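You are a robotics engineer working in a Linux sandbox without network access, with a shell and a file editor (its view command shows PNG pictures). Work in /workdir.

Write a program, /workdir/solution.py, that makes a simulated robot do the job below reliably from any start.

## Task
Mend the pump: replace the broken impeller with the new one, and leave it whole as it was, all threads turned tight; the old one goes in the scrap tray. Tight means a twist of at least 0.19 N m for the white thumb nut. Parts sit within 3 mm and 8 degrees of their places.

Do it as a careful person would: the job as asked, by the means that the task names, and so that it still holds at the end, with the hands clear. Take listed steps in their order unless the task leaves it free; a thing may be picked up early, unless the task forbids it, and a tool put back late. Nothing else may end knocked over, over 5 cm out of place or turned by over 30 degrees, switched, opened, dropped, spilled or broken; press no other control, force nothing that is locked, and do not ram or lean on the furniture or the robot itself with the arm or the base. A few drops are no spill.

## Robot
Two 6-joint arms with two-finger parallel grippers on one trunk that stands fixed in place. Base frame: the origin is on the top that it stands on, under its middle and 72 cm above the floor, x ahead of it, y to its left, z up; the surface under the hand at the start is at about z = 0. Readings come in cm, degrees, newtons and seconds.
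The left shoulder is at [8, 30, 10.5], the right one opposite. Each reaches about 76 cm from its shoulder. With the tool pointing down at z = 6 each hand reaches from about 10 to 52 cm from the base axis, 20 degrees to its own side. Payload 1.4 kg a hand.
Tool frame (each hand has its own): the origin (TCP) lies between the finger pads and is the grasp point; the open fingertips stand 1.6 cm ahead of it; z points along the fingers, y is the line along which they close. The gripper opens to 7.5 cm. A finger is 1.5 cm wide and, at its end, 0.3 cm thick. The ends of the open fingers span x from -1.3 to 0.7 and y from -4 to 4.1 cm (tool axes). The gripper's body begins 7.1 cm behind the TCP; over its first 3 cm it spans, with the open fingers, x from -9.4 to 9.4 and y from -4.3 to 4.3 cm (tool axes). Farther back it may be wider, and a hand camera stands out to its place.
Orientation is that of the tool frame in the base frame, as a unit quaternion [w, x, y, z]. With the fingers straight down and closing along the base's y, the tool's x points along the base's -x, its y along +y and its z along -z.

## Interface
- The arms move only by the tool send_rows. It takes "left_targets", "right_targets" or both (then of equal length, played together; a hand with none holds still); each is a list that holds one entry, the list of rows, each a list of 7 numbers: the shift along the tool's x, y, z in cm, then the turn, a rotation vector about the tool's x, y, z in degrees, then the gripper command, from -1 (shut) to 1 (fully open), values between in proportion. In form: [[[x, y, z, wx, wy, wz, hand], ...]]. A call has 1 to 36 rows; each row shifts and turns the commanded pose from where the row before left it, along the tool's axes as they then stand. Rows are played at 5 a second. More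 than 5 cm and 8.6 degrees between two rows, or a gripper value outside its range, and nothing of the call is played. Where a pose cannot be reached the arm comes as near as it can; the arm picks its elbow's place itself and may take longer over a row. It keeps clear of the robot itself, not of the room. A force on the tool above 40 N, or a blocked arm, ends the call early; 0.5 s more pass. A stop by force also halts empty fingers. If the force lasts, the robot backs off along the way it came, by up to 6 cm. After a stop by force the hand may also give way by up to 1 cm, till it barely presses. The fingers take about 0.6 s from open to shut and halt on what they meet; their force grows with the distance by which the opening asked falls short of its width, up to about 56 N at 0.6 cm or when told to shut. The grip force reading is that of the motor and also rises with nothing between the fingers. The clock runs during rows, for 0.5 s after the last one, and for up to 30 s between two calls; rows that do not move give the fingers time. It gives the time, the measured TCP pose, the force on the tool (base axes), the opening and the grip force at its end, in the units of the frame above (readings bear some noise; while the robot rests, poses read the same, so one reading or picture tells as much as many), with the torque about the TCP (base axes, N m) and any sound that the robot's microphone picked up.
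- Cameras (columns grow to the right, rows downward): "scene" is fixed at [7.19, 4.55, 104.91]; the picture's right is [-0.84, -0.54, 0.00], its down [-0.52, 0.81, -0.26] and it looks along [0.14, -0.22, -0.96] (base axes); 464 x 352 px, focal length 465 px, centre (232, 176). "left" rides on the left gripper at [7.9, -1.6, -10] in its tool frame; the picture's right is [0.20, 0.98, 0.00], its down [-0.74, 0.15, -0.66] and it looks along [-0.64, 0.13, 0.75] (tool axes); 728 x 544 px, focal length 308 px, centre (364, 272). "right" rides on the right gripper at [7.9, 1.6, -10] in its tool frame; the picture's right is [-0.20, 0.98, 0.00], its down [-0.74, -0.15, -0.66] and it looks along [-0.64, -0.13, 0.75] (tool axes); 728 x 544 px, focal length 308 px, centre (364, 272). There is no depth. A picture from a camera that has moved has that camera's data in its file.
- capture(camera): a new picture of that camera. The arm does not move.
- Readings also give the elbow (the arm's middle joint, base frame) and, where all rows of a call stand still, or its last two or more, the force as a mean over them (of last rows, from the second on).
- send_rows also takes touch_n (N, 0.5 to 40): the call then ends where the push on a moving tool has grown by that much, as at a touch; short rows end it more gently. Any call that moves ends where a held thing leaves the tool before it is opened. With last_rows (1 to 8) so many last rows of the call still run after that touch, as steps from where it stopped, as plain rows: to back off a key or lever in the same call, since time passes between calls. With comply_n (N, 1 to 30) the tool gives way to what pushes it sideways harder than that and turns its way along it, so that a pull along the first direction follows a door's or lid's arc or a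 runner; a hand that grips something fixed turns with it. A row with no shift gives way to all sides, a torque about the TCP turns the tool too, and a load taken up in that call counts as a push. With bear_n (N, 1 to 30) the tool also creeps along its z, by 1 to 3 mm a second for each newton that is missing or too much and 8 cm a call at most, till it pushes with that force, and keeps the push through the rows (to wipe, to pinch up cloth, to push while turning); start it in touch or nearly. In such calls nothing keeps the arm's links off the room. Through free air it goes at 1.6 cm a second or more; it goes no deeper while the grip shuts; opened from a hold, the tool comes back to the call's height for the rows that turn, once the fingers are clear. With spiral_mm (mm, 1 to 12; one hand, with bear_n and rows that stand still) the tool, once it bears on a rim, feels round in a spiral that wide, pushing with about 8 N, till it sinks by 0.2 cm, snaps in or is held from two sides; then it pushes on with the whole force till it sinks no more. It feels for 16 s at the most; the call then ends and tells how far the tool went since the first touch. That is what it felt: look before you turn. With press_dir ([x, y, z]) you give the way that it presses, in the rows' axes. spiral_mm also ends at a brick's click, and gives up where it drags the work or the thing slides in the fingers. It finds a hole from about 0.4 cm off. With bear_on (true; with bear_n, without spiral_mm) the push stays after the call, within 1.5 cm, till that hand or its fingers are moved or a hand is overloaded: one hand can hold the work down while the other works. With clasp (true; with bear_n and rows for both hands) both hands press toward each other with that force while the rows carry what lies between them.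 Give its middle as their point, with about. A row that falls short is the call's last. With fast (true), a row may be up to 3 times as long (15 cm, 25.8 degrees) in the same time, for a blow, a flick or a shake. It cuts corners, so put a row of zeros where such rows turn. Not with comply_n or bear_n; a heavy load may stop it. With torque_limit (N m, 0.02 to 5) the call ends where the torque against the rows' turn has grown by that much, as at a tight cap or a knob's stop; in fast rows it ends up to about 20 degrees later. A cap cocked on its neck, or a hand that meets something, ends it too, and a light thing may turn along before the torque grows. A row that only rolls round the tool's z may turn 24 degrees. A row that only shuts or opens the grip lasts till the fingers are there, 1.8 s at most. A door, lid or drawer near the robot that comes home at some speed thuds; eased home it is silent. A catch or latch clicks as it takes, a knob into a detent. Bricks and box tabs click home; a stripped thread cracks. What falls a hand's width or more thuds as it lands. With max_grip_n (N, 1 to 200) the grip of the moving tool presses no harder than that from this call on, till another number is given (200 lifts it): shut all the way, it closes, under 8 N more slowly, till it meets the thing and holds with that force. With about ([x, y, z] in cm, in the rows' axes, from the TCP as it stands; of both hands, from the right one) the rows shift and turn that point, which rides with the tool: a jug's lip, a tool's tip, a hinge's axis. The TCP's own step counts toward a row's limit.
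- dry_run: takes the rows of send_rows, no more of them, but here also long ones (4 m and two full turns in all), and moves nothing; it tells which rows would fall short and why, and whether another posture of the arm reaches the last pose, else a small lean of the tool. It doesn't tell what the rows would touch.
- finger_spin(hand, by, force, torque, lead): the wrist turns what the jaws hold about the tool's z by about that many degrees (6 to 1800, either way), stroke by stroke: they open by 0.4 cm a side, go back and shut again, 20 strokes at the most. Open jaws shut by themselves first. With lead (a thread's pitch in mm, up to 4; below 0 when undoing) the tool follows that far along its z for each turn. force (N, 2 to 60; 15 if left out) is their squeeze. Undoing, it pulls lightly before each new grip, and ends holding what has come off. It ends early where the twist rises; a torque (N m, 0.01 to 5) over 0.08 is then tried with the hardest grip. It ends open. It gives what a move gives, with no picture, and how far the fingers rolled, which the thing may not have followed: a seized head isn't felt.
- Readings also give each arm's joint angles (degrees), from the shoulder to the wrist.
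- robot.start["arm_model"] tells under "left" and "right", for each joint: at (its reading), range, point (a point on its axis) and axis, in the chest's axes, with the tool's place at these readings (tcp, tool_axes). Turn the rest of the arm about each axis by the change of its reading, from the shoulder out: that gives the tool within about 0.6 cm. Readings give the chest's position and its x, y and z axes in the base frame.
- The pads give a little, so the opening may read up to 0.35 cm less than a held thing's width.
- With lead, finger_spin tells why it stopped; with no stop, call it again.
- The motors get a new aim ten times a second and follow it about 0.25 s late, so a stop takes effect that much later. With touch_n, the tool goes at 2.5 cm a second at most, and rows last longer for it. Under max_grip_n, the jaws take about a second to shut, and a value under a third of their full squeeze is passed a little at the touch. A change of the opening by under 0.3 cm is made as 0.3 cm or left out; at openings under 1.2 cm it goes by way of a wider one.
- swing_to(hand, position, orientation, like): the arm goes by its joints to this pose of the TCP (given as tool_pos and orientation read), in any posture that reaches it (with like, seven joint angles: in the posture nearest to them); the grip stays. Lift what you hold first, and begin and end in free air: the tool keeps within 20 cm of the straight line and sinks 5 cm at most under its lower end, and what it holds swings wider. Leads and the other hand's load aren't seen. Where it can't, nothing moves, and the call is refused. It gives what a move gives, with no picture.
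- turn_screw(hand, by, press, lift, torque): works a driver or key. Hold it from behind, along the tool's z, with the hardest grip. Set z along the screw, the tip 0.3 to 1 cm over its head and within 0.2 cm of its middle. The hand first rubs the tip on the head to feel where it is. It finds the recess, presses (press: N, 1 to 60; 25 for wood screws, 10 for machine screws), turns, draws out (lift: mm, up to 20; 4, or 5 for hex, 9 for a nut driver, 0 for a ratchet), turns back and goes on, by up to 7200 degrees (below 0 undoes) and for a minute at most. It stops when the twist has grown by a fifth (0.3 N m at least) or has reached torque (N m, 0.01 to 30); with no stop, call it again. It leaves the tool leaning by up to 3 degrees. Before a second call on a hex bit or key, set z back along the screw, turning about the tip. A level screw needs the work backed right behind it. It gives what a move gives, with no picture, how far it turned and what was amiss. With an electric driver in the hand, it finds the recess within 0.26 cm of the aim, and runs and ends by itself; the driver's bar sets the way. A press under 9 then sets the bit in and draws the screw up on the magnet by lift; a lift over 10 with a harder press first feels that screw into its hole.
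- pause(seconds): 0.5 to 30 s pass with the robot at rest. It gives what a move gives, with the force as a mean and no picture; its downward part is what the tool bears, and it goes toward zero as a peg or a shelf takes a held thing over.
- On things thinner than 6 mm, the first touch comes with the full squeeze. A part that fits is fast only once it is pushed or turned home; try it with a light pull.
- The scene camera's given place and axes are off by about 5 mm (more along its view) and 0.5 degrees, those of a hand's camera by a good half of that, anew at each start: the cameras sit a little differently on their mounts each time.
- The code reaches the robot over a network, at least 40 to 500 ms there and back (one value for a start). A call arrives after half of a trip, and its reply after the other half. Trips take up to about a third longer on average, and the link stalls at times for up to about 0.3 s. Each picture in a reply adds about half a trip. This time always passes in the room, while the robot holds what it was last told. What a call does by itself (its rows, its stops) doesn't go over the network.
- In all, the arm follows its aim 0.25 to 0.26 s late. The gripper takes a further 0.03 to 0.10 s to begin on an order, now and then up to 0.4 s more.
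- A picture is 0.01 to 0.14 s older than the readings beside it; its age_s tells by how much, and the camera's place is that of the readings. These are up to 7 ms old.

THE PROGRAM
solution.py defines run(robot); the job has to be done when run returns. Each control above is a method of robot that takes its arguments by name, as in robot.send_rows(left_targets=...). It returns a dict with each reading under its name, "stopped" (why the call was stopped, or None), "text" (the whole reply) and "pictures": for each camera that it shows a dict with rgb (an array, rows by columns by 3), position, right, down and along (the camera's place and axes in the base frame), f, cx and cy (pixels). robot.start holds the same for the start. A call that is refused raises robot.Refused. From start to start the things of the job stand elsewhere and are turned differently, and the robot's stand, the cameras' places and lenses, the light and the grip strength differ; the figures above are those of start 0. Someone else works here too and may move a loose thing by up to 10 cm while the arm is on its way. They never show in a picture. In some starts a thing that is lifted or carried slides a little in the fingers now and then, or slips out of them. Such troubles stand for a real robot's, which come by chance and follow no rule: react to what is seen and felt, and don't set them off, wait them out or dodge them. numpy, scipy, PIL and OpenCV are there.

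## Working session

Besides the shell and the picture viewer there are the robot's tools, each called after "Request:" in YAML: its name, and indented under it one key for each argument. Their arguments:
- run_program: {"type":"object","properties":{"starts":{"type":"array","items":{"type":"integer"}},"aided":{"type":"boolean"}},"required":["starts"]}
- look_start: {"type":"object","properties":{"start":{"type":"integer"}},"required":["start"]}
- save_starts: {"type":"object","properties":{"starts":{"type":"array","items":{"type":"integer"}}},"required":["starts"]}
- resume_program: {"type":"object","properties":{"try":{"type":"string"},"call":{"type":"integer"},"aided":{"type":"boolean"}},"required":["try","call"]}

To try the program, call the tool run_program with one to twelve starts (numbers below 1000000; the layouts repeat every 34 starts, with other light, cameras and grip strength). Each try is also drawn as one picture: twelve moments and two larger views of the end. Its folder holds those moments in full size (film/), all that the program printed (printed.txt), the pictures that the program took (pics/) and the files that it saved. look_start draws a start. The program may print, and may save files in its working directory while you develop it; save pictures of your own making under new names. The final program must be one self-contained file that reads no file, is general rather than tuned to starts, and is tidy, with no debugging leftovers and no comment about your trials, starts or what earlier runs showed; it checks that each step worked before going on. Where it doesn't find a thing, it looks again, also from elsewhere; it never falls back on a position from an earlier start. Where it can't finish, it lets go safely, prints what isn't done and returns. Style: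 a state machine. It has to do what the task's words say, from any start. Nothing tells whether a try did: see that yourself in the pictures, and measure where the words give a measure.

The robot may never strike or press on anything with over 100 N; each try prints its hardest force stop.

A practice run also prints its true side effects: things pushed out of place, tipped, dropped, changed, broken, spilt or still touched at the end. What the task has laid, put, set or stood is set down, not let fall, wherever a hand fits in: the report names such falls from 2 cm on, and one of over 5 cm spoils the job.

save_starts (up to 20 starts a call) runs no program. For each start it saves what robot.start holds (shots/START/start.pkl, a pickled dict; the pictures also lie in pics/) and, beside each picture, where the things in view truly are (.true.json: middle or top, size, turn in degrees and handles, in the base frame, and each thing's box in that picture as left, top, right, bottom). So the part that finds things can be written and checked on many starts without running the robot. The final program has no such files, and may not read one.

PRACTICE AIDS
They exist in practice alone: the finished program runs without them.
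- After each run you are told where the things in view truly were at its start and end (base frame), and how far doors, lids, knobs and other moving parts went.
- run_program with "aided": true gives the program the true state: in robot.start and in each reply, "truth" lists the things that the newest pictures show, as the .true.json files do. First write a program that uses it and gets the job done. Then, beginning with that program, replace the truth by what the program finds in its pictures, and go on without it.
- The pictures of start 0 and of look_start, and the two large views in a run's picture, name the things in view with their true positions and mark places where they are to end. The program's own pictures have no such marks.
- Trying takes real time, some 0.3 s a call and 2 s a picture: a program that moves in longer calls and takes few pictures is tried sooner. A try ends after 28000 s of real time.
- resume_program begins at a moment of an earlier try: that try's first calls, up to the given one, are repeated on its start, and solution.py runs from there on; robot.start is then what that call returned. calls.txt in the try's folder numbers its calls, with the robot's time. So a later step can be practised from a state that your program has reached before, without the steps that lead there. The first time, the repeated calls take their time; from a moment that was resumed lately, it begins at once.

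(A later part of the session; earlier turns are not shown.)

```bash
cd /workdir && cat src/f3_fitter.py
```

```text
# ---------------------------------------------------------------- work on the pump

class Fitter(Handler):
    """It also takes the parts off the pump and fits them on again."""

    THREAD = 6 * 360  # degrees from a nut's seat to the end of its stud
    PITCH = 0.1
    TIGHT = 0.40      # N m as read; the wrist's own friction is about 0.07 of it

    def back_off(self):
        """Take the hand straight up from where a step has failed. A part that sticks in the pump is left there."""
        arm, part = self.arm, self.load
        if not part:
            arm.go(min(arm.gap + 1.5, 7.5))
        rise = self.bench.passing_height(self.grip[:2, 3]) + self.hang - self.grip[2, 3]
        if rise > 0 and self.move(shifted(arm.tool, (0, 0, rise)), 2, shift=0.5, touch_n=20) and part:
            if norm((arm.tool @ part.held - self.bench.pump @ part.seat)[:3, 3]) < part.entry + 0.3:
                self.leave_in_pump()

    # ---- the cover, the cap and the impellers

    def take_out(self, part):
        """Draw a part straight up out of the pump. For a cap that sits tight, the other hand holds the pump down."""
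        arm, bench = self.arm, self.bench
        z, clear = part.seat[2, 3] + part.hold, 13.0 + part.hold
        yaws = [self.outward(bench.pump[:3, 3]) + roll for roll in self.ROLLS]
        yaws = [yaw for yaw in yaws if self.can_reach(bench.pump[:2, 3], (z, clear), yaw)]
        if not yaws:
            raise Trouble(f"the {part.name} is out of reach")
        roomy = (yaw for yaw in yaws if self.other.way_to_rim(gripping(*bench.pump[:2, 3], z, yaw)))
        yaw = next(roomy, yaws[0]) if part is bench.cap else yaws[0]
        arm.go(part.width + 2.0)
        self.come_over((0, 0), bench.ceiling, yaw)
        self.glide(gripping(*bench.pump[:2, 3], z + 1, yaw), 3, shift=1.5)
        self.see_pump()
        x, y, floor = bench.pump[:3, 3]
        arm.settle(gripping(x, y, floor + z + part.proud, yaw), 0.12, 1.0)
        self.shut_on(part, shifted(bench.pump @ part.seat, (0, 0, part.proud)))
        part.proud = 0.0
        free = self.draws(0.35)
        if not free and part is bench.cap:
            with self.other.holding_pump_down():
                free = self.draws(0.7)
        if not free:
            self.leave_in_pump()
            raise Trouble(f"the {part.name} does not come out")
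        self.glide(gripping(x, y, floor + clear, yaw), 3, shift=0.6)
        self.see_load(arm.look())

    def draws(self, give):
        """Pull the load up, a little harder each time; whether it came free before the pump gave by this much."""
        arm, before = self.arm, self.arm.tool
        for lift in np.arange(0.7, 2.1, 0.15):
            stop = self.move(shifted(before, (0, 0, lift)), 2, shift=0.25)
            went, pull = (arm.tool - before)[:3, 3], -arm.force[2]
            log("drawn", arm)
            if pull < 9 and went[2] > 0.4:
                return True
            if stop or pull > 32 or (pull > 9 and norm(went) > give):
                break
        self.move(before, 2, shift=0.3)
        return False

    def bearing_down(self, tool):
        """The commands, ever deeper, by which the tool bears down from this pose without shoving forward."""
        step = np.array([*polar(-0.35, bearing(tool[:2, 2])), -0.7])
        commands = (shifted(tool, k * step) for k in range(1, 9))
        return list(takewhile(lambda command: self.arm.attains(command, 1) is not None, commands))

    def way_to_rim(self, other_tool):
        """Tool poses that lay the shut fingers on the housing's rim, between two studs and clear of the other arm."""
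        pump, obstacle = self.bench.pump, self.other.arm.body(self.other.arm.solve(other_tool))
        options = []
        for turn, lean, roll in product(range(-50, 51, 10), (55, 64, 73), (-90, -72, 72, 90)):
            yaw = self.outward(pump[:3, 3]) + turn
            tips = shifted(upright(*polar(-2.8, yaw), RIM, yaw), pump[:3, 3]) @ pose(turn=(0, -lean, 0))
            tool = tips @ FLIP @ pose((0, 0, -1.6), (0, 0, roll))
            aside = min(norm(apply(inv(pump) @ tool, (-1.2, 0, -1.4))[:2] - stud) for stud in STUDS)
            if aside > 2.3 and (room := self.room(tool, obstacle)) > 1.5:
                depth = min(len(self.bearing_down(tool)), 6)
                options.append((min(room, 3.5) + 2 * min(aside, 3.5) + abs(roll) / 90 + depth, tool))
        for _, tool in sorted(options, key=lambda option: -option[0]):
            back = tool @ pose((0, 0, -8))
            outlook = shifted(back, (0, 0, max(17.5 - (back @ self.arm.mount)[2, 3], 1.2)))
            way = [*self.curve(self.folded_pose(self.widest), outlook), shifted(tool @ pose((0, 0, -3)), (0, 0, 1.2))]
            if all(self.room(step, obstacle) > 1.5 for step in way[::-1]):
                return [*way, tool]
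        return None

    def misreading(self):
        """What takes true poses at the pump to those that this arm reads, by a look at the pump from the side."""
        view, pump, shape = self.arm.look(), self.bench.pump, self.bench.pump_outline()
        steps = [depth + turn for depth in view.depths(apply(pump, shape.middle), range(-3, 4))
                 for turn in spread_over(tilt=range(-9, 10, 3), yaw=range(-8, 9, 4))]
        fit = view.find(shape, pump, (3, 3, 3, 8, 8, 8), 110, steps, 20)
        log("aside", view, fit)
        log("  off by", displacement(pump, fit.place, shape.middle))
        if fit.score < 0.5 or norm(displacement(pump, fit.place, shape.middle)[:3]) > 6:
            raise Trouble(f"the {self.arm.side} camera does not find the pump's rim")
        return fit.place @ inv(pump)

    @contextmanager
    def holding_pump_down(self):
        """Press on the housing's rim with the shut fingers, while the other hand pulls."""
        arm, way = self.arm, self.way_to_rim(self.other.arm.read)
        if way is None:
            raise Trouble("there is no room to hold the pump down")
        self.swing_folded(self.widest)
        *way, near, rim = way
        try:
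            self.glide(0.0, *way, 4, turn=14)
            error = self.misreading()
            rim = error @ rim
            way += [error @ near, shifted(rim, (0, 0, 1.2))]
            self.glide(*way[-2:], 2, shift=1.5)
            for command in self.bearing_down(rim):
                self.glide(command, 2, shift=0.5)
                log("holding", (offset(rim, arm.tool), arm.force))
                if (rim - arm.tool)[2, 3] > 1.8:
                    raise Trouble("the fingers have missed the pump's rim")
                if arm.force[2] > 13:
                    break
            yield
        finally:
            reached = np.argmin([norm((arm.tool - tool)[:3, 3]) for tool in (*way, rim)])
            first, *rest = way[max(reached - 1, 0)::-1]
            self.glide(first, 2, shift=1)
            self.glide(*rest, self.folded_pose(self.widest), 7.5, turn=14)
            self.park()

    def come_over(self, point, z, yaw):
        """Bring the empty hand over a point of the pump, as a picture from there shows it."""
        for _ in range(3):
            spot = apply(self.bench.pump, (*point[:2], 0))[:2]
            self.travel(gripping(*spot, z, yaw))
            self.see_pump(learn=True)
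            if norm(apply(self.bench.pump, (*point[:2], 0))[:2] - spot) < 1.0:
                return
        raise Moved("the pump does not stay in its place")

    def over(self, goal, height):
        """The tool pose that holds the load this high over a pose in the pump."""
        return shifted(self.bench.pump @ goal, (0, 0, height)) @ inv(self.load.held)

    def height_over(self, goal):
        return float((self.arm.tool @ self.load.held - self.bench.pump @ goal)[2, 3])

    def bring(self):
        """Carry the load over its seat; gives the nearest pose in the pump in which it fits."""
        part, bench = self.load, self.bench
        seat = bench.pump @ part.seat
        facing = yaw_of(gripping(0, 0, 0, self.outward(seat[:3, 3])) @ part.held) - yaw_of(seat)
        goals = [part.seat @ upright(0, 0, 0, facing + wrap(-facing, part.period) + k * part.period)
                 for k in (0, -1, 1, -2, 2, -3, 3)]
        top = bench.ceiling - part.seat[2, 3]
        goal = next((g for g in goals if self.is_free(self.over(g, 0)) and self.is_free(self.over(g, top))), goals[0])
        outside = [tool for tool in self.best_route(self.over(goal, top))
                   if norm((tool @ part.held - bench.pump)[:2, 3]) > part.radius + 7]
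        if outside and not part.small:
            self.travel(outside[-1], 2)
            self.check_load()
        self.travel(self.over(goal, top))
        self.see_pump(self.check_load(), learn=True)
        return goal

    def line_up(self, goal):
        """Hold the load over its stud or shaft, by pictures that show both, and lower it till they meet."""
        arm, entry = self.arm, self.load.entry
        self.glide(self.over(goal, entry + 1.1), 2, shift=1.5)
        for _ in range(3):
            arm.settle(self.over(goal, entry + 0.8), 0.1)
            self.see_pump(self.check_load())
            log("lined", (offset(self.bench.pump @ goal, arm.tool @ self.load.held), arm.reply["clock"]))
            error = self.over(goal, entry) @ inv(arm.tool)
            if norm((error @ arm.tool - arm.tool)[:2, 3]) < 0.3 and norm(turn_of(error)) < 1.0:
                break
        self.sink(goal, entry + 0.35)
        self.see_pump(self.check_load())
        log("lined", (offset(self.bench.pump @ goal, arm.tool @ self.load.held), arm.reply["clock"]))
        self.sink(goal, entry - 0.2)
        log("sunk", (offset(self.bench.pump @ goal, arm.tool @ self.load.held), arm.force))

    def sink(self, goal, height):
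        """Lower the load in small steps, each of which also steers it back over the goal."""
        arm = self.arm
        for _ in range(8):
            *aside, rise = (self.over(goal, height) - arm.tool)[:3, 3]
            if norm(aside) > 1.2:
                raise Trouble(f"the {self.load.name} is no longer over its place")
            if rise > -0.08 or arm.force[2] > 7:
                break
            self.move(shifted(arm.aim, (*(0.7 * np.array(aside)), -0.17 if norm(aside) < 0.2 else -0.05)), 2)

    def press(self, goal, force, seconds, **options):
        """Push the load straight down; gives its height over the goal."""
        self.arm.push(force, seconds, **options)
        self.check_grip()
        log("press", self.arm)
        log("height", round(self.height_over(goal), 2))
        return self.height_over(goal)

    def enter(self, goal, holds=lambda: True):
        """Bring the load down onto its stud or shaft, feeling round for it if need be; whether it went on, and holds.

        A picture misjudges depth most. Where the load lands beside its hole, the height of landing tells by how much.
        """
        part = self.load
        self.line_up(goal)
        height = landed = self.press(goal, 5, 1.4)
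        if landed > part.inside:
            height = self.press(goal, 8, 1, spiral_mm=6)
        if height < max(part.inside, landed - 0.18) and holds():
            return True
        part.misjudged += np.clip(part.entry - landed, -0.3, 0.3)
        self.move(shifted(self.arm.aim, (0, 0, 0.9)), 2, shift=0.3)
        return False

    def fit_in(self, push):
        """Put the load on its shaft or studs and push it home. The cap has to be heard to snap in."""
        part, goal = self.load, self.bring()
        self.arm.heard = ""

        def is_down():
            return "snap" in self.arm.heard if part is self.bench.cap else self.height_over(goal) < 0.4

        if not any(self.enter(goal) for _ in range(4)):
            raise Trouble(f"the {part.name} does not go on")
        self.press(goal, push, 1.5 + 0.6 * self.height_over(goal))
        if not is_down():
            self.press(goal, min(push + 6, 30), 1, spiral_mm=4)
        if not is_down():
            raise Trouble(f"the {part.name} does not go home")
        self.leave_in_pump()

    def leave_in_pump(self):
        part, arm = self.load, self.arm
        part.fitted, part.berth, self.load = True, None, None
        arm.go(part.width + 1.6, 1, shifted(arm.aim, (0, 0, part.height - part.hold + 0.8)), 4, shift=1.5)

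    def is_home(self, part):
        """See from over a fitted part how far it stands proud of its seat."""
        view = self.arm.look()
        self.see_pump(view)
        seat, steps = self.bench.pump @ part.seat, spread_over(z=np.arange(-0.2, part.entry + 0.4, 0.1))
        fit = view.find(part.outline, seat, (0.05, 0.05, 1, 1, 1, 3), 0, steps)
        log("seated", view, fit)
        log("proud", offset(seat, fit.place))
        part.missed = fit.score < 0.45
        part.proud = 0.0 if part.missed else max(offset(seat, fit.place)[2], 0.0)
        return not part.missed and part.proud < 0.2

    def look_at_seat(self, part):
        """See whether a part that was missed is in the pump after all; if not, it is lost."""
        spot = (self.bench.pump @ part.seat)[:2, 3]
        yaw = self.best_yaw(spot, [self.bench.ceiling])
        self.arm.go(7.5)
        self.come_over(part.seat[:2, 3], self.bench.ceiling, self.outward(spot) if yaw is None else yaw)
        self.is_home(part)
        if part.missed:
            part.place, part.fitted, part.lost, part.fallen = self.bench.pump @ part.seat, False, True, True

    # ---- the thumb nuts

    def stud(self, nut):
        """The point at which the fingertips hold a nut on its stud."""
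        rise = self.PITCH * np.clip(nut.undone, 0, self.THREAD) / 360
        return apply(self.bench.pump @ nut.seat, (0, 0, nut.hold + rise))

    def swing(self, nut):
        """The least, middle and greatest yaw at which the hand can turn a nut on its stud."""
        centre = self.stud(nut)
        middle = self.best_yaw(centre, (8.7, 13.8))
        if middle is None:
            raise Trouble(f"{nut.name} is out of reach")
        ends = []
        for way in (-10, 10):
            yaw = middle
            while abs(yaw + way - self.outward(centre)) < 101 and self.can_reach(centre, (8.7, 10.6), yaw + way):
                yaw += way
            ends.append(yaw)
        if ends[1] - ends[0] < 30:
            raise Trouble(f"there is no room to turn {nut.name}")
        return ends[0], middle, ends[1]

    def yaw_about(self, centre):
        """The hand's yaw, counted from the direction of a point from the arm's foot."""
        return self.outward(centre) + wrap(yaw_of(self.grip) - self.outward(centre))

    def arc(self, centre, z, yaw, rate, start=None):
        """Tool poses round an upright line to this height and yaw, from the hand's own or the start's."""
        start = start or (self.grip[2, 3], self.yaw_about(centre))
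        count = int(np.ceil(abs(yaw - start[1]) / rate + 1e-6))
        return [gripping(*centre[:2], *step) for step in np.linspace(start, (z, yaw), count + 1)[1:]]

    def stroke(self, nut, start, end, look=False, rate=14, **options):
        """Turn the open hand to the yaw start, grip the nut and turn it to the yaw end; gives why it stopped."""
        centre = self.stud(nut)
        ready = [3.9, *self.arc(centre, centre[2], start, 22), 2]
        if look:
            self.glide(*ready, 2, turn=24)
            self.see_pump()
            centre = self.stud(nut)
            ready = [gripping(*centre, start)]
        rise = self.PITCH * (end - start) / 360
        turning = [*self.arc(centre, centre[2] + rise, end, rate, (centre[2], start)), 1]
        if options:
            self.glide(*ready, 0.0, turn=24)
            stop = self.move(*turning, turn=rate + 0.4, **options)
        else:
            stop = self.glide(*ready, 0.0, *turning, turn=24)
        log("stroke", self.arm)
        nut.missed = abs(self.arm.gap - nut.width) > 0.35
        if nut.missed:
            raise Trouble(f"the fingers did not get {nut.name}")
        nut.undone = max(nut.undone + self.yaw_about(centre) - start, 0.0)
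        return stop

    def comes_off(self):
        """Pull on the gripped nut, a little more each time; whether it follows."""
        before, aim = self.grip[2, 3], self.arm.aim
        for lift in (0.45, 0.7, 0.95, 1.2, 1.45):
            self.move(shifted(aim, (0, 0, lift + before - (aim @ inv(LEANING))[2, 3])), 2, shift=0.25)
            log("pull", self.arm)
            if self.arm.force[2] < -6:
                break
            if self.grip[2, 3] - before > 0.55:
                return True
        self.move(aim)
        return False

    def reach_down_to(self, nut, middle, yaw):
        """Bring the open fingers round a nut on its stud, at this yaw."""
        self.arm.go(4.0)
        self.come_over(nut.seat[:2, 3], 12.5, middle)
        centre = self.stud(nut)
        self.glide(*self.arc(centre, 10.8, yaw, 20), 2, turn=24)
        self.glide(gripping(*centre, yaw), 1, shift=1)

    def unscrew(self, nut):
        """Turn a nut off its stud and lift it."""
        low, middle, high = self.swing(nut)
        self.reach_down_to(nut, middle, low)
        for count in range(int(1.5 * self.THREAD / (high - low))):
            self.stroke(nut, low, high, look=count % 4 == 1)
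            if nut.undone > self.THREAD - 280 and self.comes_off():
                break
        else:
            raise Trouble(f"{nut.name} does not come off")
        nut.fitted, nut.undone, self.load = False, self.THREAD, nut
        nut.held = nut.gripped = inv(LEANING) @ upright(0, 0, -nut.hold)
        centre, z = self.stud(nut), self.grip[2, 3] + 0.5
        self.glide(gripping(*centre[:2], z, high), *self.arc(centre, 13.8, middle, 14, (z, high)), 1, turn=24)

    def start_thread(self):
        """Set the nut in the hand on its stud and turn it till it holds."""
        nut, arm = self.load, self.arm
        low, middle, high = self.swing(nut)
        start, end = min(middle + 60, high), max(middle - 60, low)

        def holds():
            axis = pose((arm.tool @ nut.held)[:3, 3])
            turns = [upright(0, 0, self.PITCH * angle / 360 - 0.1, angle)
                     for angle in np.linspace(0, end - start, int((start - end) / 12) + 1)]
            self.move(*(axis @ turn @ inv(axis) @ arm.aim for turn in turns), 1, turn=24)
            log("started", arm)
            return not self.comes_off()

        self.bring()
        for _ in range(4):
            self.glide(*self.arc(self.stud(nut), 10.8, start, 14), 2, turn=24)
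            facing = yaw_of(arm.tool @ nut.held) - yaw_of(self.bench.pump)
            if self.enter(nut.seat @ upright(0, 0, 0, facing), holds):
                nut.fitted, nut.berth, nut.undone, self.load = True, None, self.THREAD + end - start, None
                return
        raise Trouble(f"{nut.name} does not take its thread")

    def run_down(self, nut):
        """Turn a started nut till it bears on the cover."""
        low, _, high = self.swing(nut)
        for count in range(int(1.5 * self.THREAD / (high - low))):
            rate = 8 if nut.undone - (high - low) < 320 else 14
            if self.stroke(nut, high, low, count % 4 == 0, rate, torque_limit=0.25):
                log("undone", round(nut.undone))
                return
        raise Trouble(f"{nut.name} does not come to its seat")

    def tighten(self, nut):
        """Turn a seated nut on in small steps till the wrist feels it tight."""
        arm = self.arm
        low, middle, high = self.swing(nut)
        start = min(max(middle + 20, low + 70), high)
        self.stroke(nut, start, start - 4, rate=4)
        centre = self.stud(nut)
        for yaw in np.arange(start - 8, low - 1, -3.0):
            self.move(gripping(*centre, yaw), 1)
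            log("twist", arm)
            if arm.torque[2] > self.TIGHT:
                break
        else:
            raise Trouble(f"{nut.name} does not get tight")
        arm.go(4.0, 1, gripping(*centre[:2], centre[2] + 2.2, yaw), 4, shift=1.5)
```

```bash
cd /workdir && cat src/f1_mover.py
```

```text
# ---------------------------------------------------------------- getting about

class Mover:
    """An arm at the bench: it finds its way between the things there, and keeps the pump in sight."""

    ROLLS = (0, 20, -20, 40, -40, 60, -60, 80, -80, 100, -100)

    def __init__(self, arm, bench):
        self.arm, self.bench = arm, bench
        self.load = None
        self.other = None  # the other arm, which is parked while this one works
        self.folded = tilt_of(arm.read @ FLIP) > 45
        self.parked = False
        self.waiting = np.zeros((0, 4))  # the spheres that this arm takes up while the other one works

    @property
    def grip(self):
        """The upright frame between the fingertips."""
        return self.arm.tool @ inv(LEANING)

    @property
    def hang(self):
        """How far the load hangs under the fingertips."""
        return max(self.load.hold, -self.load.lowest(LEANING @ self.load.held)) if self.load else 0.0

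    def outward(self, spot):
        return bearing(np.asarray(spot)[:2] - self.arm.base)

    # ---- reach

    def room(self, tool, obstacle):
        """How far the arm stays from the shelf, and from an obstacle, at a tool pose; below 0 if it cannot be there."""
        arm, bench = self.arm, self.bench
        joints = arm.attains(tool, 4) if bench.headroom(tool) > 1.0 else None
        if joints is None:
            return -9.0
        body = arm.body(joints)
        return min(bench.shelf_room(body), apart(body, obstacle))

    def is_free(self, tool):
        return self.room(tool, self.other.waiting) > 2.2

    def can_reach(self, spot, heights, yaw, lean=15):
        return all(self.is_free(gripping(*spot[:2], z, yaw, lean)) for z in heights)

    def best_yaw(self, spot, heights, rolls=ROLLS):
        yaws = (self.outward(spot) + roll for roll in rolls)
        return next((yaw for yaw in yaws if self.can_reach(spot, heights, yaw)), None)

    def heights_at(self, spot, part):
        """The least and greatest height of the fingertips as they take or leave a part at this spot."""
        return self.bench.floor(spot) + part.hold, self.bench.passing_height(spot) + part.hold

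    def reaches(self, spot, part):
        return self.best_yaw(spot, self.heights_at(spot, part)) is not None

    # ---- moving

    def check_grip(self):
        """Notice if the load is lost."""
        if self.load and self.arm.gap < self.load.width - 0.7:
            log("dropped", self.arm)
            part, self.load = self.load, None
            part.place = levelled(self.arm.tool @ part.held, 0)
            part.lost = part.fallen = True
            raise Trouble(f"the {part.name} slipped out of the fingers")

    def move(self, *steps, **options):
        """Play the steps; gives why it stopped, or None."""
        self.parked = False
        stop = self.arm.go(*steps, **options)
        self.check_grip()
        return stop

    def glide(self, *steps, **options):
        """Play steps that should meet nothing. What stops the left forearm is the shelf, nearer than was thought."""
        stop = self.move(*steps, **options)
        if stop:
            if "forearm" in stop and self.arm.side == "left":
                self.bench.shelf = self.bench.shelf - (1, 1.5, 0)
            raise Trouble(f"the {self.arm.side} arm was stopped: {stop}")

    def route(self, ends, pull, sway, lateness):
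        """Tool poses round the arm's foot, from one end (radius, bearing, roll, height) to the other.

        Midway they are drawn in by pull and swung forward by sway; the wrist rolls early or late.
        """
        change = ends[1] - ends[0]
        length = np.hypot(abs(change[0]) + 2 * pull, np.radians(abs(change[1]) + 2 * sway) * ends[0][0])
        path = []
        for t in np.linspace(0, 1, int(max(length / 2.5, abs(change[1] + change[2]) / 12)) + 2):
            radius, out, roll, z = ends[0] + change * (t, t, t ** lateness, t)
            out -= np.clip(out, -sway, sway) * np.sin(np.pi * t)
            spot = self.arm.base + polar(radius - pull * np.sin(np.pi * t), out)
            path.append(gripping(*spot, max(z, self.bench.passing_height(spot) + self.hang), out + roll))
        return path

    def best_route(self, target):
        """The plainest route over a tool pose that is free, or else the one that is most nearly so."""
        ends, routes = [], []
        for grip in (self.grip, target @ inv(LEANING)):
            spot, out = grip[:2, 3], self.outward(grip[:3, 3])
            rolls = wrap(yaw_of(grip) - out) * np.linspace(1, 0, 7)
            yaw = self.best_yaw(spot, [self.bench.passing_height(spot) + self.hang], rolls)
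            ends.append(np.array([norm(spot - self.arm.base), out, rolls[0] if yaw is None else yaw - out, grip[2, 3]]))
        for sway, lateness, pull in product((0, 20), (1, 0.5, 2), (0, 4, 8)):
            route = self.route(ends, pull, sway, lateness)
            routes.append((sum(not self.is_free(tool) for tool in route[1:-1]), route))
            if not routes[-1][0]:
                break
        log("route", (len(routes), min(blocked for blocked, _ in routes), ends)) if len(routes) > 1 else None
        return min(routes, key=lambda option: option[0])[1]

    def travel(self, target, rest=4):
        """Go up, across and down again to a tool pose."""
        path = self.best_route(target)
        self.glide(path[0], 1, *path[1:], 1, target, rest, shift=3.0, turn=14)
        self.arm.trim()
        if norm((self.arm.tool - target)[:3, 3]) > 2.5:
            raise Trouble(f"the {self.arm.side} arm was held up on its way")

    @property
    def widest(self):
        """The farthest bearing to which the raised arm may swing out."""
        arm, bench = self.arm, self.bench
        for azimuth in range(30, -60, -5):
            ray = [(*(arm.base + polar(r, -azimuth * arm.mirror)), 37, 6) for r in range(0, 40, 2)]
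            if bench.shelf is None or bench.shelf_room(np.array(ray)) > 3:
                break
        return -azimuth * arm.mirror

    def high_pose(self, inward=0, radius=17.0):
        """A pose with the hand high, turned in by this angle from the widest bearing."""
        yaw = np.clip(self.widest + inward * self.arm.mirror, -60, 60)
        return pointing_down(*(self.arm.base + polar(radius, yaw)), 15.0, yaw)

    def folded_pose(self, azimuth):
        """The arm folded as far as its readings allow, so that it passes under the shelf."""
        read = gripping(*(self.arm.base + polar(25.5, azimuth)), 11.2, azimuth, 56)
        return self.arm.correction(self.arm.solve(read)) @ read

    @property
    def rest_azimuth(self):
        """How far the folded arm swings out: not far under the shelf, where other things stand."""
        aside = self.bench.shelf[1] + 7 - self.arm.base[1] if self.arm.side == "left" else 99
        return -self.arm.mirror * float(np.degrees(np.arcsin(np.clip(aside / 25, 0, 0.5))))

    def curve(self, start, end):
        """Tool poses from one to another, round the arm's foot; the arm swings early and stretches late."""
        first, last = (upright(*self.arm.base, 0, self.outward(tool[:3, 3])) for tool in (start, end))
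        near = inv(first) @ start
        change, swing = offset(near, inv(last) @ end), yaw_of(last) - yaw_of(first)
        return [first @ upright(0, 0, 0, t * swing) @ near @ pose(t * t * change[:3], t * t * change[3:])
                for t in np.linspace(0, 1, int(abs(swing) / 7 + norm(change[:3]) / 4) + 2)[1:]]

    def swing_folded(self, azimuth):
        folded = self.folded_pose(self.outward(self.arm.tool[:3, 3]))
        self.folded = True
        self.glide(folded, *self.curve(folded, self.folded_pose(azimuth)), 2)
        self.arm.trim()

    def unfold(self):
        if self.folded:
            self.swing_folded(self.widest)
            self.glide(self.high_pose(), 2)
            self.folded = False

    def stand_by(self, inward=0, radius=17.0):
        """Take the hand to a high pose."""
        self.unfold()
        here, tool = self.arm.tool, self.high_pose(inward, radius)
        if self.arm.sightings:
            self.travel(tool)
        else:
            self.glide(shifted(here, (0, 0, max(14.5 - here[2, 3], 0))), 1, tool, 4)

    def park(self):
        """Fold the arm, and swing it out of the other one's way."""
        if not self.parked:
            if not self.folded:
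                self.stand_by()
            self.swing_folded(self.rest_azimuth)
            self.parked = True

    # ---- looking

    def check_camera(self):
        for inward, radius in ((0, 24), (15, 27), (30, 24), (45, 27)):
            if not self.arm.checked:
                self.arm.go(7.5)
                self.stand_by(inward, radius)
                self.arm.find_fingers()
        if not self.arm.checked:
            raise Trouble(f"the {self.arm.side} camera does not make out its fingers")

    def loaded(self, shape, view):
        """The pump's outline with the load in front of it."""
        if self.load:
            shape.join(self.load.outline, inv(self.bench.pump) @ view.tool @ self.load.held, edges=False)
        return shape

    def calibrate(self):
        """Learn the arm's errors, and the pump's place, from three views of the pump."""
        arm, bench = self.arm, self.bench
        arm.sightings = []
        for rolls in ((0, 20, -20, 40, -40), (-70, -50, -30), (70, 50, 30)):
            yaw = self.best_yaw(bench.pump[:2, 3], [14], rolls)
            if yaw is None:
                continue
            self.travel(gripping(*bench.pump[:2, 3], 14, yaw), 6)
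            view = arm.look()
            shape = self.loaded(bench.pump_outline(), view)
            fit = view.locate(shape, bench.pump, 0.75)
            log("first", view, fit)
            if fit.score > 0.6:
                bench.pump = levelled(arm.learn(view, shape, fit.place, 0, anchored=True), 9)
        if not arm.sightings:
            raise Moved(f"the {arm.side} camera does not find the pump")

    def see_pump(self, view=None, learn=False):
        """Update the pump's pose from a picture."""
        view, bench = view or self.arm.look(), self.bench
        shape = self.loaded(bench.pump_outline(), view)
        fit = view.locate(shape, bench.pump, 0.62)
        log("pump", view, fit)
        if fit.score < 0.52:
            raise Moved("the pump is not where it was")
        place = self.arm.learn(view, shape, fit.place, 0) if learn and fit.score > 0.7 else fit.place
        bench.pump = levelled(place, 9)

    def see_load(self, view):
        """Update how the load sits in the fingers; whether that is still much as it was gripped."""
        part = self.load
        prior = view.tool @ part.gripped
        slides = [(0, 0, z, *(view.tool[:3, 1] * angle)) for z in np.arange(part.hold - part.height, 0.5, 0.3)
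                  for angle in range(-30, 31, 5)]
        depths = view.depths(apply(prior, part.outline.middle), np.linspace(-0.5, 0.5, 5))
        firm = view.find(part.outline, prior, (0.4, 0.4, 0.4, 0.3, 0.3, 1), 10, depths)
        loose = view.find(part.outline, prior, (1, 1, 1, 8, 8, 8), 16, slides, 12)
        fit = loose if loose.support > firm.support + 0.08 else firm
        change = displacement(prior, fit.place, part.outline.middle)
        slid = fit is loose and (norm(change[:3]) > 0.8 or norm(change[3:5]) > max(4, 11 / part.outline.size))
        log("load", view, fit)
        log("slid" if slid else "  firm", (round(firm.support, 2), round(loose.support, 2), change))
        if fit.score > 0.4:
            sight = apply(fit.place, part.outline.middle) - view.eye
            part.held = inv(view.tool) @ shifted(fit.place, sight / sight[2] * part.misjudged)
        return fit.score > 0.4 and not slid

    def check_load(self):
        """Take a picture in which the load has to sit as it was gripped."""
        view = self.arm.look()
        if not self.see_load(view):
            raise Trouble(f"the {self.load.name} has slid in the fingers")
        return view
```

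```bash
cd /workdir && cat src/f2_handler.py src/g_job.py
```

```text
# ---------------------------------------------------------------- loose parts

class Way(NamedTuple):
    """A way for the hand to a spot on the bench."""
    yaw: float
    lean: float
    start: np.ndarray  # a tool pose near the spot, at the usual lean
    snags: int

    def at(self, x, y, z):
        return gripping(x, y, z, self.yaw, self.lean)

    def about(self, part, lift=0.0):
        """The tool pose with the fingers round a part, however it lies, or this far over that."""
        x, y, z = apply(part.place, (0, 0, part.hold + 0.6))
        return self.at(x, y, max(z - 0.6, part.lowest(part.place) + 0.3) + lift)


class Handler(Mover):
    """It also finds, picks up and sets down the parts that lie on the bench."""

    # ---- finding

    def make_out(self, view, part, spots, spacing):
        """The best fit of a part near any of the spots, whichever way it lies; None if there is none."""
        fits = [fit for tilt in (0, *part.tilts)
                for fit in view.hunt(part.outline, spots, spacing, part.attitudes(tilt), part.leeway, 12, 3)]
        if part.small:
            fits = [view.find(part.outline, fit.place, (0.5, 0.5, 0.5, 0.3, 0.3, 10), 6,
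                              view.depths(apply(fit.place, part.outline.middle), np.linspace(-0.6, 0.6, 5)))
                    for fit in fits if fit.support > 0.3]
        elif fits and fits[0].score < 0.7:
            propped = spread_over((0.3, 0.9, 1.5), range(-20, 21, 10), (-10, 0, 10))
            fits += [view.find(part.outline, fit.place, (3, 3, 1.5, 20, 20, 10), 40, propped, 8) for fit in fits[:7:3]]
        fits.sort(key=lambda fit: 0.25 * view.filled(part.outline, fit.place) - fit.support)
        log("  made out", [(round(f.support, 2), round(view.filled(part.outline, f.place), 2), round(tilt_of(f.place)), f.place[:2, 3].round(1)) for f in fits[:6]])
        return next((fit for fit in fits if self.bench.is_part(view, part, fit)), None)

    def see_part(self, part):
        """Update the pose of a part that lies under the hand from a picture."""
        arm, bench = self.arm, self.bench
        view, floor = arm.look(), bench.floor(part.spot)
        if part.small:
            fit = view.find(part.outline, part.place, part.leeway, 50)
        else:
            fit = view.locate(part.outline, part.place, 0.68, part.yaws if part.period < 360 else (0,))
        if not bench.is_part(view, part, fit) or (part.fallen and part.small):
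            fit = self.make_out(view, part, [np.array([*part.spot, floor])], 6)
        log(part.name, view, fit)
        if fit is None:
            part.lost = part.fallen = True
            raise Trouble(f"the {part.name} is not where it was")
        part.place = fit.place
        if not part.small and tilt_of(fit.place) < (5 if arm.sightings else 9) and bench.floor(part.spot) < 1:
            part.place = levelled(arm.learn(view, part.outline, fit.place, bench.floor(part.spot)), 1.5)

    def outlooks(self, centre, spots):
        """Tool poses to search round a centre from, each with how well it shows each of the spots."""
        arm, bench = self.arm, self.bench
        solids, in_pump = bench.pump_outline().solids, inv(bench.pump)
        for radius, swing, roll, lean in product(range(16, 41, 6), range(-60, 61, 20), range(-100, 101, 50), (0, 15)):
            out = self.outward(centre) + swing
            tool = gripping(*(arm.base + polar(radius, out)), 14, out + roll, lean)
            if abs(out) < 100 and self.is_free(tool):
                view = arm.prospect(tool)
                hidden = behind_cylinders(apply(in_pump, spots + (0, 0, 0.5)), apply(in_pump, view.eye), solids)
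                whole = np.all([view.shows(spots + (*polar(2, angle), 0.5)) for angle in range(0, 360, 90)], 0)
                yield tool, (whole & ~hidden) * np.interp(np.linalg.norm(spots - view.eye, axis=1), (25, 38), (1, 0))

    def search(self, part):
        """Look for a lost part from one place after another, the likeliest first; whether it was found."""
        arm, bench, centre = self.arm, self.bench, part.spot
        spots = [spot for spot in grid((0, 52), (-62, 62), 4) if apply(inv(bench.leaflet), spot)[0] < 0]
        spots += [apply(bench.pump, (*spot, 0)) for spot in (*STUDS, (0, 0))]
        spots = np.array([(*spot[:2], bench.floor(spot)) for spot in spots])
        odds = 1 / (1 + (np.linalg.norm(spots[:, :2] - centre, axis=1) / 8) ** 3)
        outlooks = list(self.outlooks(centre, spots))
        arm.go(7.5)
        for _ in range(min(7, len(outlooks))):
            tool, seen = max(outlooks, key=lambda outlook: odds @ outlook[1])
            self.travel(tool)
            view = arm.look()
            fit = self.make_out(view, part, spots[seen > 0], 4)
            log("search", view, fit)
            if fit:
                part.place, part.lost = fit.place, False
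                return True
            odds *= 1 - 0.9 * seen
        return False

    # ---- picking up

    def snags(self, tool, part):
        """How many points of the open hand would come close to other things than the part."""
        fingers, hand = apply(tool, finger_points(part.width + 2.6)), apply(tool, HAND)
        return self.bench.snags(fingers, part, 0.2) + self.bench.snags(hand, part, 1.5)

    def pick_yaw(self, part, for_pump):
        """The yaw to grip a standing part at, such that the hand can also bring it to its seat; None if there is none."""
        spot, seat = part.spot, self.bench.pump @ part.seat
        low, high = self.heights_at(spot, part)
        options = []
        for roll in range(-100, 101, 10):
            yaw = self.outward(spot) + roll
            there = wrap(yaw + yaw_of(seat) - yaw_of(part.place) - self.outward(seat[:3, 3]), part.period)
            cost = roll ** 2 + for_pump * there ** 2 + 1e4 * self.snags(gripping(*spot, low, yaw), part)
            options.append((cost, yaw, self.outward(seat[:3, 3]) + there))
        at_seat = (seat[2, 3] + part.hold, self.bench.ceiling + part.hold) if for_pump and part.period == 360 else ()
        return next((yaw for _, yaw, there in sorted(options)
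                     if self.can_reach(spot, (low, high), yaw) and self.can_reach(seat[:2, 3], at_seat, there)), None)

    def lies_as_thought(self, part):
        """See how a part lies; whether that is much as it was taken to lie."""
        spot, place = part.spot, part.place
        self.see_part(part)
        return norm(part.spot - spot) < 2.5 and tilt_of(inv(place) @ part.place) < 15

    def approach(self, part, tool):
        self.arm.go(part.width + 2.6)
        self.travel(tool)
        return self.lies_as_thought(part)

    def shut_on(self, part, place):
        """Shut the fingers on a part that lies at this pose."""
        arm = self.arm
        arm.go(0.0, 2)
        log("shut", arm)
        part.missed, part.misjudged = abs(arm.gap - part.width) > 0.35, 0.0
        if part.missed:
            raise Trouble(f"the fingers did not get the {part.name}")
        part.held = inv(arm.tool) @ place
        part.held[1, 3] -= apply(part.held, (0, 0, part.hold + 0.6))[1]
        part.place, part.fitted, part.fallen, part.gripped, self.load = None, False, False, part.held, part

    def pick_up(self, part, for_pump=True):
        """Take a part up from where it lies, upright."""
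        for _ in range(12):
            yaw = self.pick_yaw(part, for_pump) if part.standing else None
            hover = self.bench.floor(part.spot) + part.height + (1.8 if self.arm.sightings else 4)
            if yaw is None:
                self.retrieve(part)
            elif self.approach(part, gripping(*part.spot, hover, yaw)):
                break
        else:
            raise Trouble(f"the {part.name} does not stand still and upright")
        self.glide(part.grasp(yaw, part.height + 1.2 - part.hold), 1, part.grasp(yaw, 0.6), 3, shift=1)
        self.see_part(part)
        if not part.standing:
            raise Trouble(f"the {part.name} has fallen over")
        self.arm.settle(part.grasp(yaw), 0.12, 1.0)
        self.shut_on(part, part.place)
        self.glide(shifted(self.arm.aim, (0, 0, 1.5)), 1, shift=0.75)

    def ways_to(self, spot, yaw, part):
        """The leans at which the hand can take or leave a part at this spot and yaw, each with a pose to come from."""
        low = self.heights_at(spot, part)[0]
        for start in (spot - polar(back, yaw) for back in (0, 4, 8, -4)):
            hover = max(self.bench.floor(start), self.bench.floor(spot)) + part.height + 2
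            if self.can_reach(start, (hover, self.heights_at(start, part)[1]), yaw):
                return [Way(yaw, lean, gripping(*start, hover, yaw), self.snags(gripping(*spot, low + 0.2, yaw, lean), part))
                        for lean in range(-38, 43, 5) if self.can_reach(spot, (low, hover), yaw, lean)]
        return []

    def takes(self, part):
        """The ways in which the hand can take a part as it lies."""
        if 30 < tilt_of(part.place) < 150:
            yaws = bearing(part.place[:2, 2]) + np.array([0, 180, -20, 20, 160, 200])
        else:
            yaws = self.outward(part.spot) + np.array(self.ROLLS)
        return [way for yaw in yaws for way in self.ways_to(part.spot, yaw, part)]

    def leaves(self, spot, part):
        """The ways in which the hand can leave a part at a spot, at the yaw that allows most."""
        choices = (self.ways_to(spot, self.outward(spot) + roll, part) for roll in (70, -70, 90, -90, 50, -50, 0))
        return max(([way for way in ways if not way.snags] for ways in choices), key=len)

    def retrieve(self, part):
        """Take up a part that has fallen over or lies awkwardly, and set it down as upright as the wrist allows."""
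        arm, berth = self.arm, self.free_spot(part, leans=8 if part.standing else 15)

        def cost(ways):
            take, leave = ways
            tilt = tilt_of(leaning(leave.lean) @ inv(gripping(0, 0, 0, take.yaw, take.lean)) @ part.place)
            return tilt + 0.05 * abs(take.lean - 15) + 30 * take.snags

        take, leave = min(product(self.takes(part), self.leaves(berth, part)), key=cost, default=(None, None))
        if take is None:
            raise Trouble(f"the fingers do not get at the {part.name}")
        log("retrieve", (take.yaw, take.lean, take.snags, leave.yaw, leave.lean, round(cost((take, leave))), berth))
        if not self.approach(part, take.start):
            return
        self.glide(take.about(part, part.height + 1.4), 1, take.about(part, 0.6), 3, shift=1)
        if not self.lies_as_thought(part):
            self.glide(take.about(part, part.height + 1.4), take.start, 1, shift=1)
            return
        arm.settle(take.about(part), 0.12, 1.0)
        clear = take.about(part, part.height + 1.7)
        self.shut_on(part, part.place)
        self.glide(clear, take.start, 1, shift=1)
        self.travel(leave.start, 1)
        self.glide(leave.at(*berth, part.height + 1.7), 1, leave.at(*berth, part.hold + 1.7), 2, shift=1)
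        self.let_down(0.0)
        self.glide(part.width + 2.6, leave.start, 1)
        part.fallen, part.period = True, 30 if part.small else part.period

    # ---- setting down

    def free_spot(self, part, other=None, leans=0):
        """Keep a clear spot for a part that this arm reaches, best at so many leans, and also the other arm, if any."""
        bench, workers = self.bench, [self, other] if other else [self]
        pump = bench.pump[:2, 3]

        def suits(spot):
            return (norm(spot - pump) > 13 and bench.elbow_room(spot, part) > part.radius + 0.5
                    and all(worker.reaches(spot, part) for worker in workers))

        def merit(spot):
            room = min(bench.elbow_room(spot, part) - max(part.radius, 2.5), 3.0) - 0.5 * max(16 - spot[0], 0)
            return room - 0.05 * norm(spot - pump) - 0.04 * max(abs(norm(spot - w.arm.base) - 31) for w in workers)

        def freedom(spot):
            return leans and min(len(self.leaves(spot, part)), leans)

        if part.berth is None or not suits(part.berth) or freedom(part.berth) < leans:
            spots = [spot[:2] for spot in grid((12, 47), (-46, 46), 1.5)]
            spots = [s for s in spots if norm(s - pump) > 14 and all(20 < norm(s - w.arm.base) < 48 for w in workers)]
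            best = islice(filter(suits, sorted(spots, key=merit, reverse=True)), 0, 4 * leans + 1, 3)
            part.berth = max(best, key=freedom, default=None)
        if part.berth is None:
            raise Trouble(f"there is no room to lay down the {part.name}")
        return part.berth

    def hold_over(self, spot):
        """Carry the load over a spot; gives a picture from there."""
        part = self.load
        yaw = self.best_yaw(spot, self.heights_at(spot, part))
        if yaw is None:
            raise Trouble(f"the place for the {part.name} is out of reach")
        self.travel(gripping(*spot, self.bench.floor(spot) + part.height + self.hang - part.hold + 1.0, yaw), 3)
        view = self.arm.look()
        self.see_load(view)
        return view

    def let_down(self, floor):
        """Lower the load till it touches the floor, let go and lift the hand."""
        part, arm = self.load, self.arm
        for _ in range(3):
            foot = part.lowest(arm.tool @ part.held) - floor
            stop = self.move(shifted(arm.aim, (0, 0, -max(foot, 0) - 0.8)), 2, shift=0.15, touch_n=6)
            log("touch", arm)
            if stop and part.lowest(arm.tool @ part.held) < floor + 0.7:
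                break
        part.place, self.load = levelled(arm.tool @ part.held, part.outline.middle[2]), None
        part.place[2, 3] = np.clip(part.place[2, 3], floor - 0.25, floor + 0.25)
        arm.go(part.width + 1.6, 1, shifted(arm.aim, (0, 0, part.height - part.hold + 1.2)), 4, shift=1.5)

    def set_down(self, spot):
        """Stand the load, which is held over this spot, on it, and see that it is there."""
        part, arm, floor = self.load, self.arm, self.bench.floor(spot)
        facing = yaw_of(arm.tool @ part.held)
        tools = (upright(*spot, floor, facing + roll) @ inv(part.held) for roll in self.ROLLS)
        level = next(filter(self.is_free, tools), None)
        if level is None:
            part.fallen = True
        else:
            self.glide(shifted(level, (0, 0, 1.2)), 1, shift=1)
        self.let_down(floor)
        self.see_part(part)

    def lay_down(self, other=None):
        """Set the load down on the table, where this arm and the other one, if any, can reach it."""
        spot = self.free_spot(self.load, other)
        self.hold_over(spot)
        self.set_down(spot)


# ---------------------------------------------------------------- the job, as a state machine

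class Job:
    """Each state is a method that does one step, checks it and gives the next state.

    When a step fails, the recovery states bring hands and parts into order and then take it up again.
    """

    TRIES = 7

    def __init__(self, robot):
        self.robot, self.bench = robot, Bench()
        self.workers = [Fitter(Arm(robot, side), self.bench) for side in ("right", "left")]
        self.main, self.helper = self.workers
        self.main.other, self.helper.other = self.helper, self.main
        self.done = set()           # the parts that are where they are to end
        self.surveyed = False       # whether the pump and the trays are known to be where they were seen
        self.state = self.survey
        self.step = self.fetch_spare  # the state of the job itself that is due
        self.failures = 0

    def run(self):
        while self.state:
            log("STATE", self)
            try:
                working = self.state == self.step
                self.state = self.state()
                if working:
                    self.step, self.failures = self.state, 0
            except Exception as trouble:
                log("TRACE", trouble)
                print(f"{self.state.__name__}: {trouble}")
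                self.surveyed &= not isinstance(trouble, Moved)
                self.failures += 1
                self.state = self.back_off if self.failures < self.TRIES else self.give_up

    def use(self, worker):
        """Make way for an arm."""
        worker.other.park()
        worker.unfold()
        worker.check_camera()
        return worker

    def fetch(self, part, worker, for_pump=True):
        """Have an arm pick a part up; if it lies beyond that arm's reach, the other sets it nearer."""
        self.bring_near(part, worker)
        self.use(worker).pick_up(part, for_pump)

    def bring_near(self, part, worker):
        able = [w for w in self.workers if part.standing and w.reaches(part.spot, part)]
        if worker not in able and (able or not worker.takes(part)):
            self.use(worker.other).pick_up(part, for_pump=False)
            worker.other.lay_down(worker)

    # ---- getting ready

    def look(self):
        return View(self.robot.capture(camera="scene")["pictures"]["scene"])

    def survey(self):
        """Find the things on the table, moving the arms where they hide one."""
        bench, first = self.bench, self.bench.leaflet is None or self.bench.shelf is None
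        missing = [bench.find_pump, bench.scrap.find, bench.spares.find] + [bench.find_leaflet] * first
        for worker, inward in [(None, 0), *((worker, inward) for inward in (0, 30, 60) for worker in self.workers)]:
            if worker and (worker.arm.side == "right" or bench.shelf is not None):
                worker.stand_by(inward, 20)
            for look in [self.look] + ([worker.arm.look] if inward else []):
                view = look()
                missing = [find for find in missing if not find(view)]
                if first:
                    bench.place_shelf()
                if not missing:
                    return self.get_ready
        raise Moved("the pump, the leaflet or a tray is not to be seen")

    def get_ready(self):
        """Give the pump to the nearer arm, and calibrate that arm on it."""
        bench, from_afar = self.bench, self.bench.pump
        self.main, self.helper = sorted(self.workers, key=lambda w: norm(bench.pump[:2, 3] - w.arm.base))
        for worker in self.workers:
            worker.waiting = worker.arm.body(worker.arm.solve(worker.folded_pose(worker.rest_azimuth)))
        self.use(self.main).calibrate()
        shift = (*(bench.pump - from_afar)[:2, 3], 0)
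        for tray in (bench.scrap, bench.spares):
            tray.place = shifted(tray.place, shift) if norm(shift) < 3.5 else tray.place
        if bench.new.gripped is None:
            bench.new.place = bench.spares.place @ pose((0, 0, Tray.FLOOR))
        self.surveyed = True
        return self.put_in_order

    def scrap_spot(self, worker):
        """A spot in the scrap tray that this arm reaches, or None."""
        centre = self.bench.scrap.place[:2, 3]
        spots = (centre - polar(nearer, worker.outward(centre)) for nearer in (0, 2))
        return next((spot for spot in spots if worker.reaches(spot, self.bench.old)), None)

    def fetch_spare(self):
        """Get the new impeller within the main arm's reach, and plan where the other parts will lie."""
        bench = self.bench
        self.bring_near(bench.new, self.main)
        self.use(self.main)
        if self.scrap_spot(self.main) is None:
            self.main.free_spot(bench.old, self.helper)
        for part in (bench.cover, *bench.nuts, bench.cap):
            self.main.free_spot(part)
            log("berth", part.berth)
        return self.take_off_nut

    # ---- taking the pump apart

    def take_off_nut(self):
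        nut = next((nut for nut in self.bench.nuts if nut.fitted), None)
        if nut is None:
            return self.take_off_cover
        self.use(self.main).unscrew(nut)
        self.main.lay_down()
        return self.take_off_nut

    def lay_aside(self, part, other=None):
        if part.fitted:
            self.use(self.main).take_out(part)
            self.main.lay_down(other)

    def take_off_cover(self):
        self.lay_aside(self.bench.cover)
        return self.take_off_cap

    def take_off_cap(self):
        self.lay_aside(self.bench.cap)
        return self.scrap_old_impeller

    def scrap_old_impeller(self):
        old, tray = self.bench.old, self.bench.scrap
        worker = next((w for w in (self.main, self.helper) if self.scrap_spot(w) is not None), None)
        if worker is None:
            raise Moved("the scrap tray is out of reach")
        if worker is self.helper:
            self.lay_aside(old, self.helper)
        if old.fitted:
            self.use(worker).take_out(old)
        elif not tray.holds(old):
            self.fetch(old, worker, for_pump=False)
        for _ in range(3):
            if worker.load:
                spot = self.scrap_spot(worker)
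                if spot is None or not tray.find(worker.hold_over(spot)):
                    raise Moved("the scrap tray is not where it was")
                if outside_box(tray.place, (*spot, 0), 2.8, 2.8) < 0:
                    worker.set_down(spot)
        if worker.load or not tray.holds(old):
            raise Trouble("the old impeller is not in the scrap tray")
        self.done.add(old)
        return self.fit_new_impeller

    # ---- putting it together

    def put_on(self, part, push):
        if part.fitted:
            self.use(self.main).take_out(part)
            self.main.lay_down()
        self.fetch(part, self.main)
        self.main.fit_in(push)
        if not self.main.is_home(part):
            raise Trouble(f"the {part.name} is not home")
        self.done.add(part)

    def fit_new_impeller(self):
        self.put_on(self.bench.new, 8)
        return self.fit_cap

    def fit_cap(self):
        self.put_on(self.bench.cap, 28)
        return self.fit_cover

    def fit_cover(self):
        self.put_on(self.bench.cover, 8)
        return self.screw_on_nut

    def screw_on_nut(self):
        nut = next((nut for nut in self.bench.nuts if nut not in self.done), None)
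        if nut is None:
            return self.stand_clear
        main = self.use(self.main)
        if nut.fitted and self.failures > 2:
            main.unscrew(nut)
            main.lay_down()
        if nut.fitted:
            main.reach_down_to(nut, *main.swing(nut)[1:])
        else:
            self.fetch(nut, main)
            main.start_thread()
        main.run_down(nut)
        main.tighten(nut)
        if not main.is_home(nut) and nut.undone > 300:
            raise Trouble(f"{nut.name} is not home")
        self.done.add(nut)
        return self.screw_on_nut

    def stand_clear(self):
        for worker in self.workers:
            worker.park()
        print("The pump is mended.")

    # ---- when a step has failed

    def back_off(self):
        for worker in self.workers:
            if worker.arm.checked and not worker.folded:
                worker.back_off()
        return self.put_in_order if self.surveyed else self.survey

    def put_in_order(self):
        """Empty the hands, find any lost part, and take it out of the way if it lies on the pump or in a tray."""
        bench = self.bench
        for worker in self.workers:
            if worker.load:
                self.use(worker).lay_down()
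        for part in bench.parts:
            if part.fitted and part.missed and part not in self.done:
                self.use(self.main).look_at_seat(part)
            if part.lost:
                workers = sorted(self.workers, key=lambda w: w.parked)
                if not any(self.use(worker).search(part) for worker in workers):
                    raise Trouble(f"the {part.name} is not to be found")
            tray = {bench.old: bench.scrap, bench.new: bench.spares}.get(part)
            if not part.fallen or bench.floor(part.spot) == 0 or (tray and tray.holds(part)):
                continue
            if part in bench.nuts and part.standing and norm((bench.pump @ part.seat)[:2, 3] - part.spot) < 0.6:
                part.fitted, part.undone, part.place, part.fallen = True, Fitter.THREAD, None, False
                self.use(self.main).unscrew(part)
            else:
                self.fetch(part, self.main, for_pump=False)
            self.main.lay_down()
        return self.step

    def give_up(self):
        """Set down what the hands hold, take them away and say what is left to do."""
        for worker in self.workers:
            if not worker.arm.checked:
                continue
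            with suppress(Exception):
                if worker.load:
                    worker.back_off()
                if worker.load:
                    worker.lay_down()
            with suppress(Exception):
                if worker.load:
                    worker.let_down(self.bench.floor(worker.grip[:2, 3]))
                worker.back_off()
                worker.park()
        left = [part.name for part in self.bench.parts if part not in self.done]
        print(f"Stopped at {self.step.__name__}. Not done: {', '.join(left) or 'taking the hands away'}.")


def run(robot):
    Job(robot).run()
```

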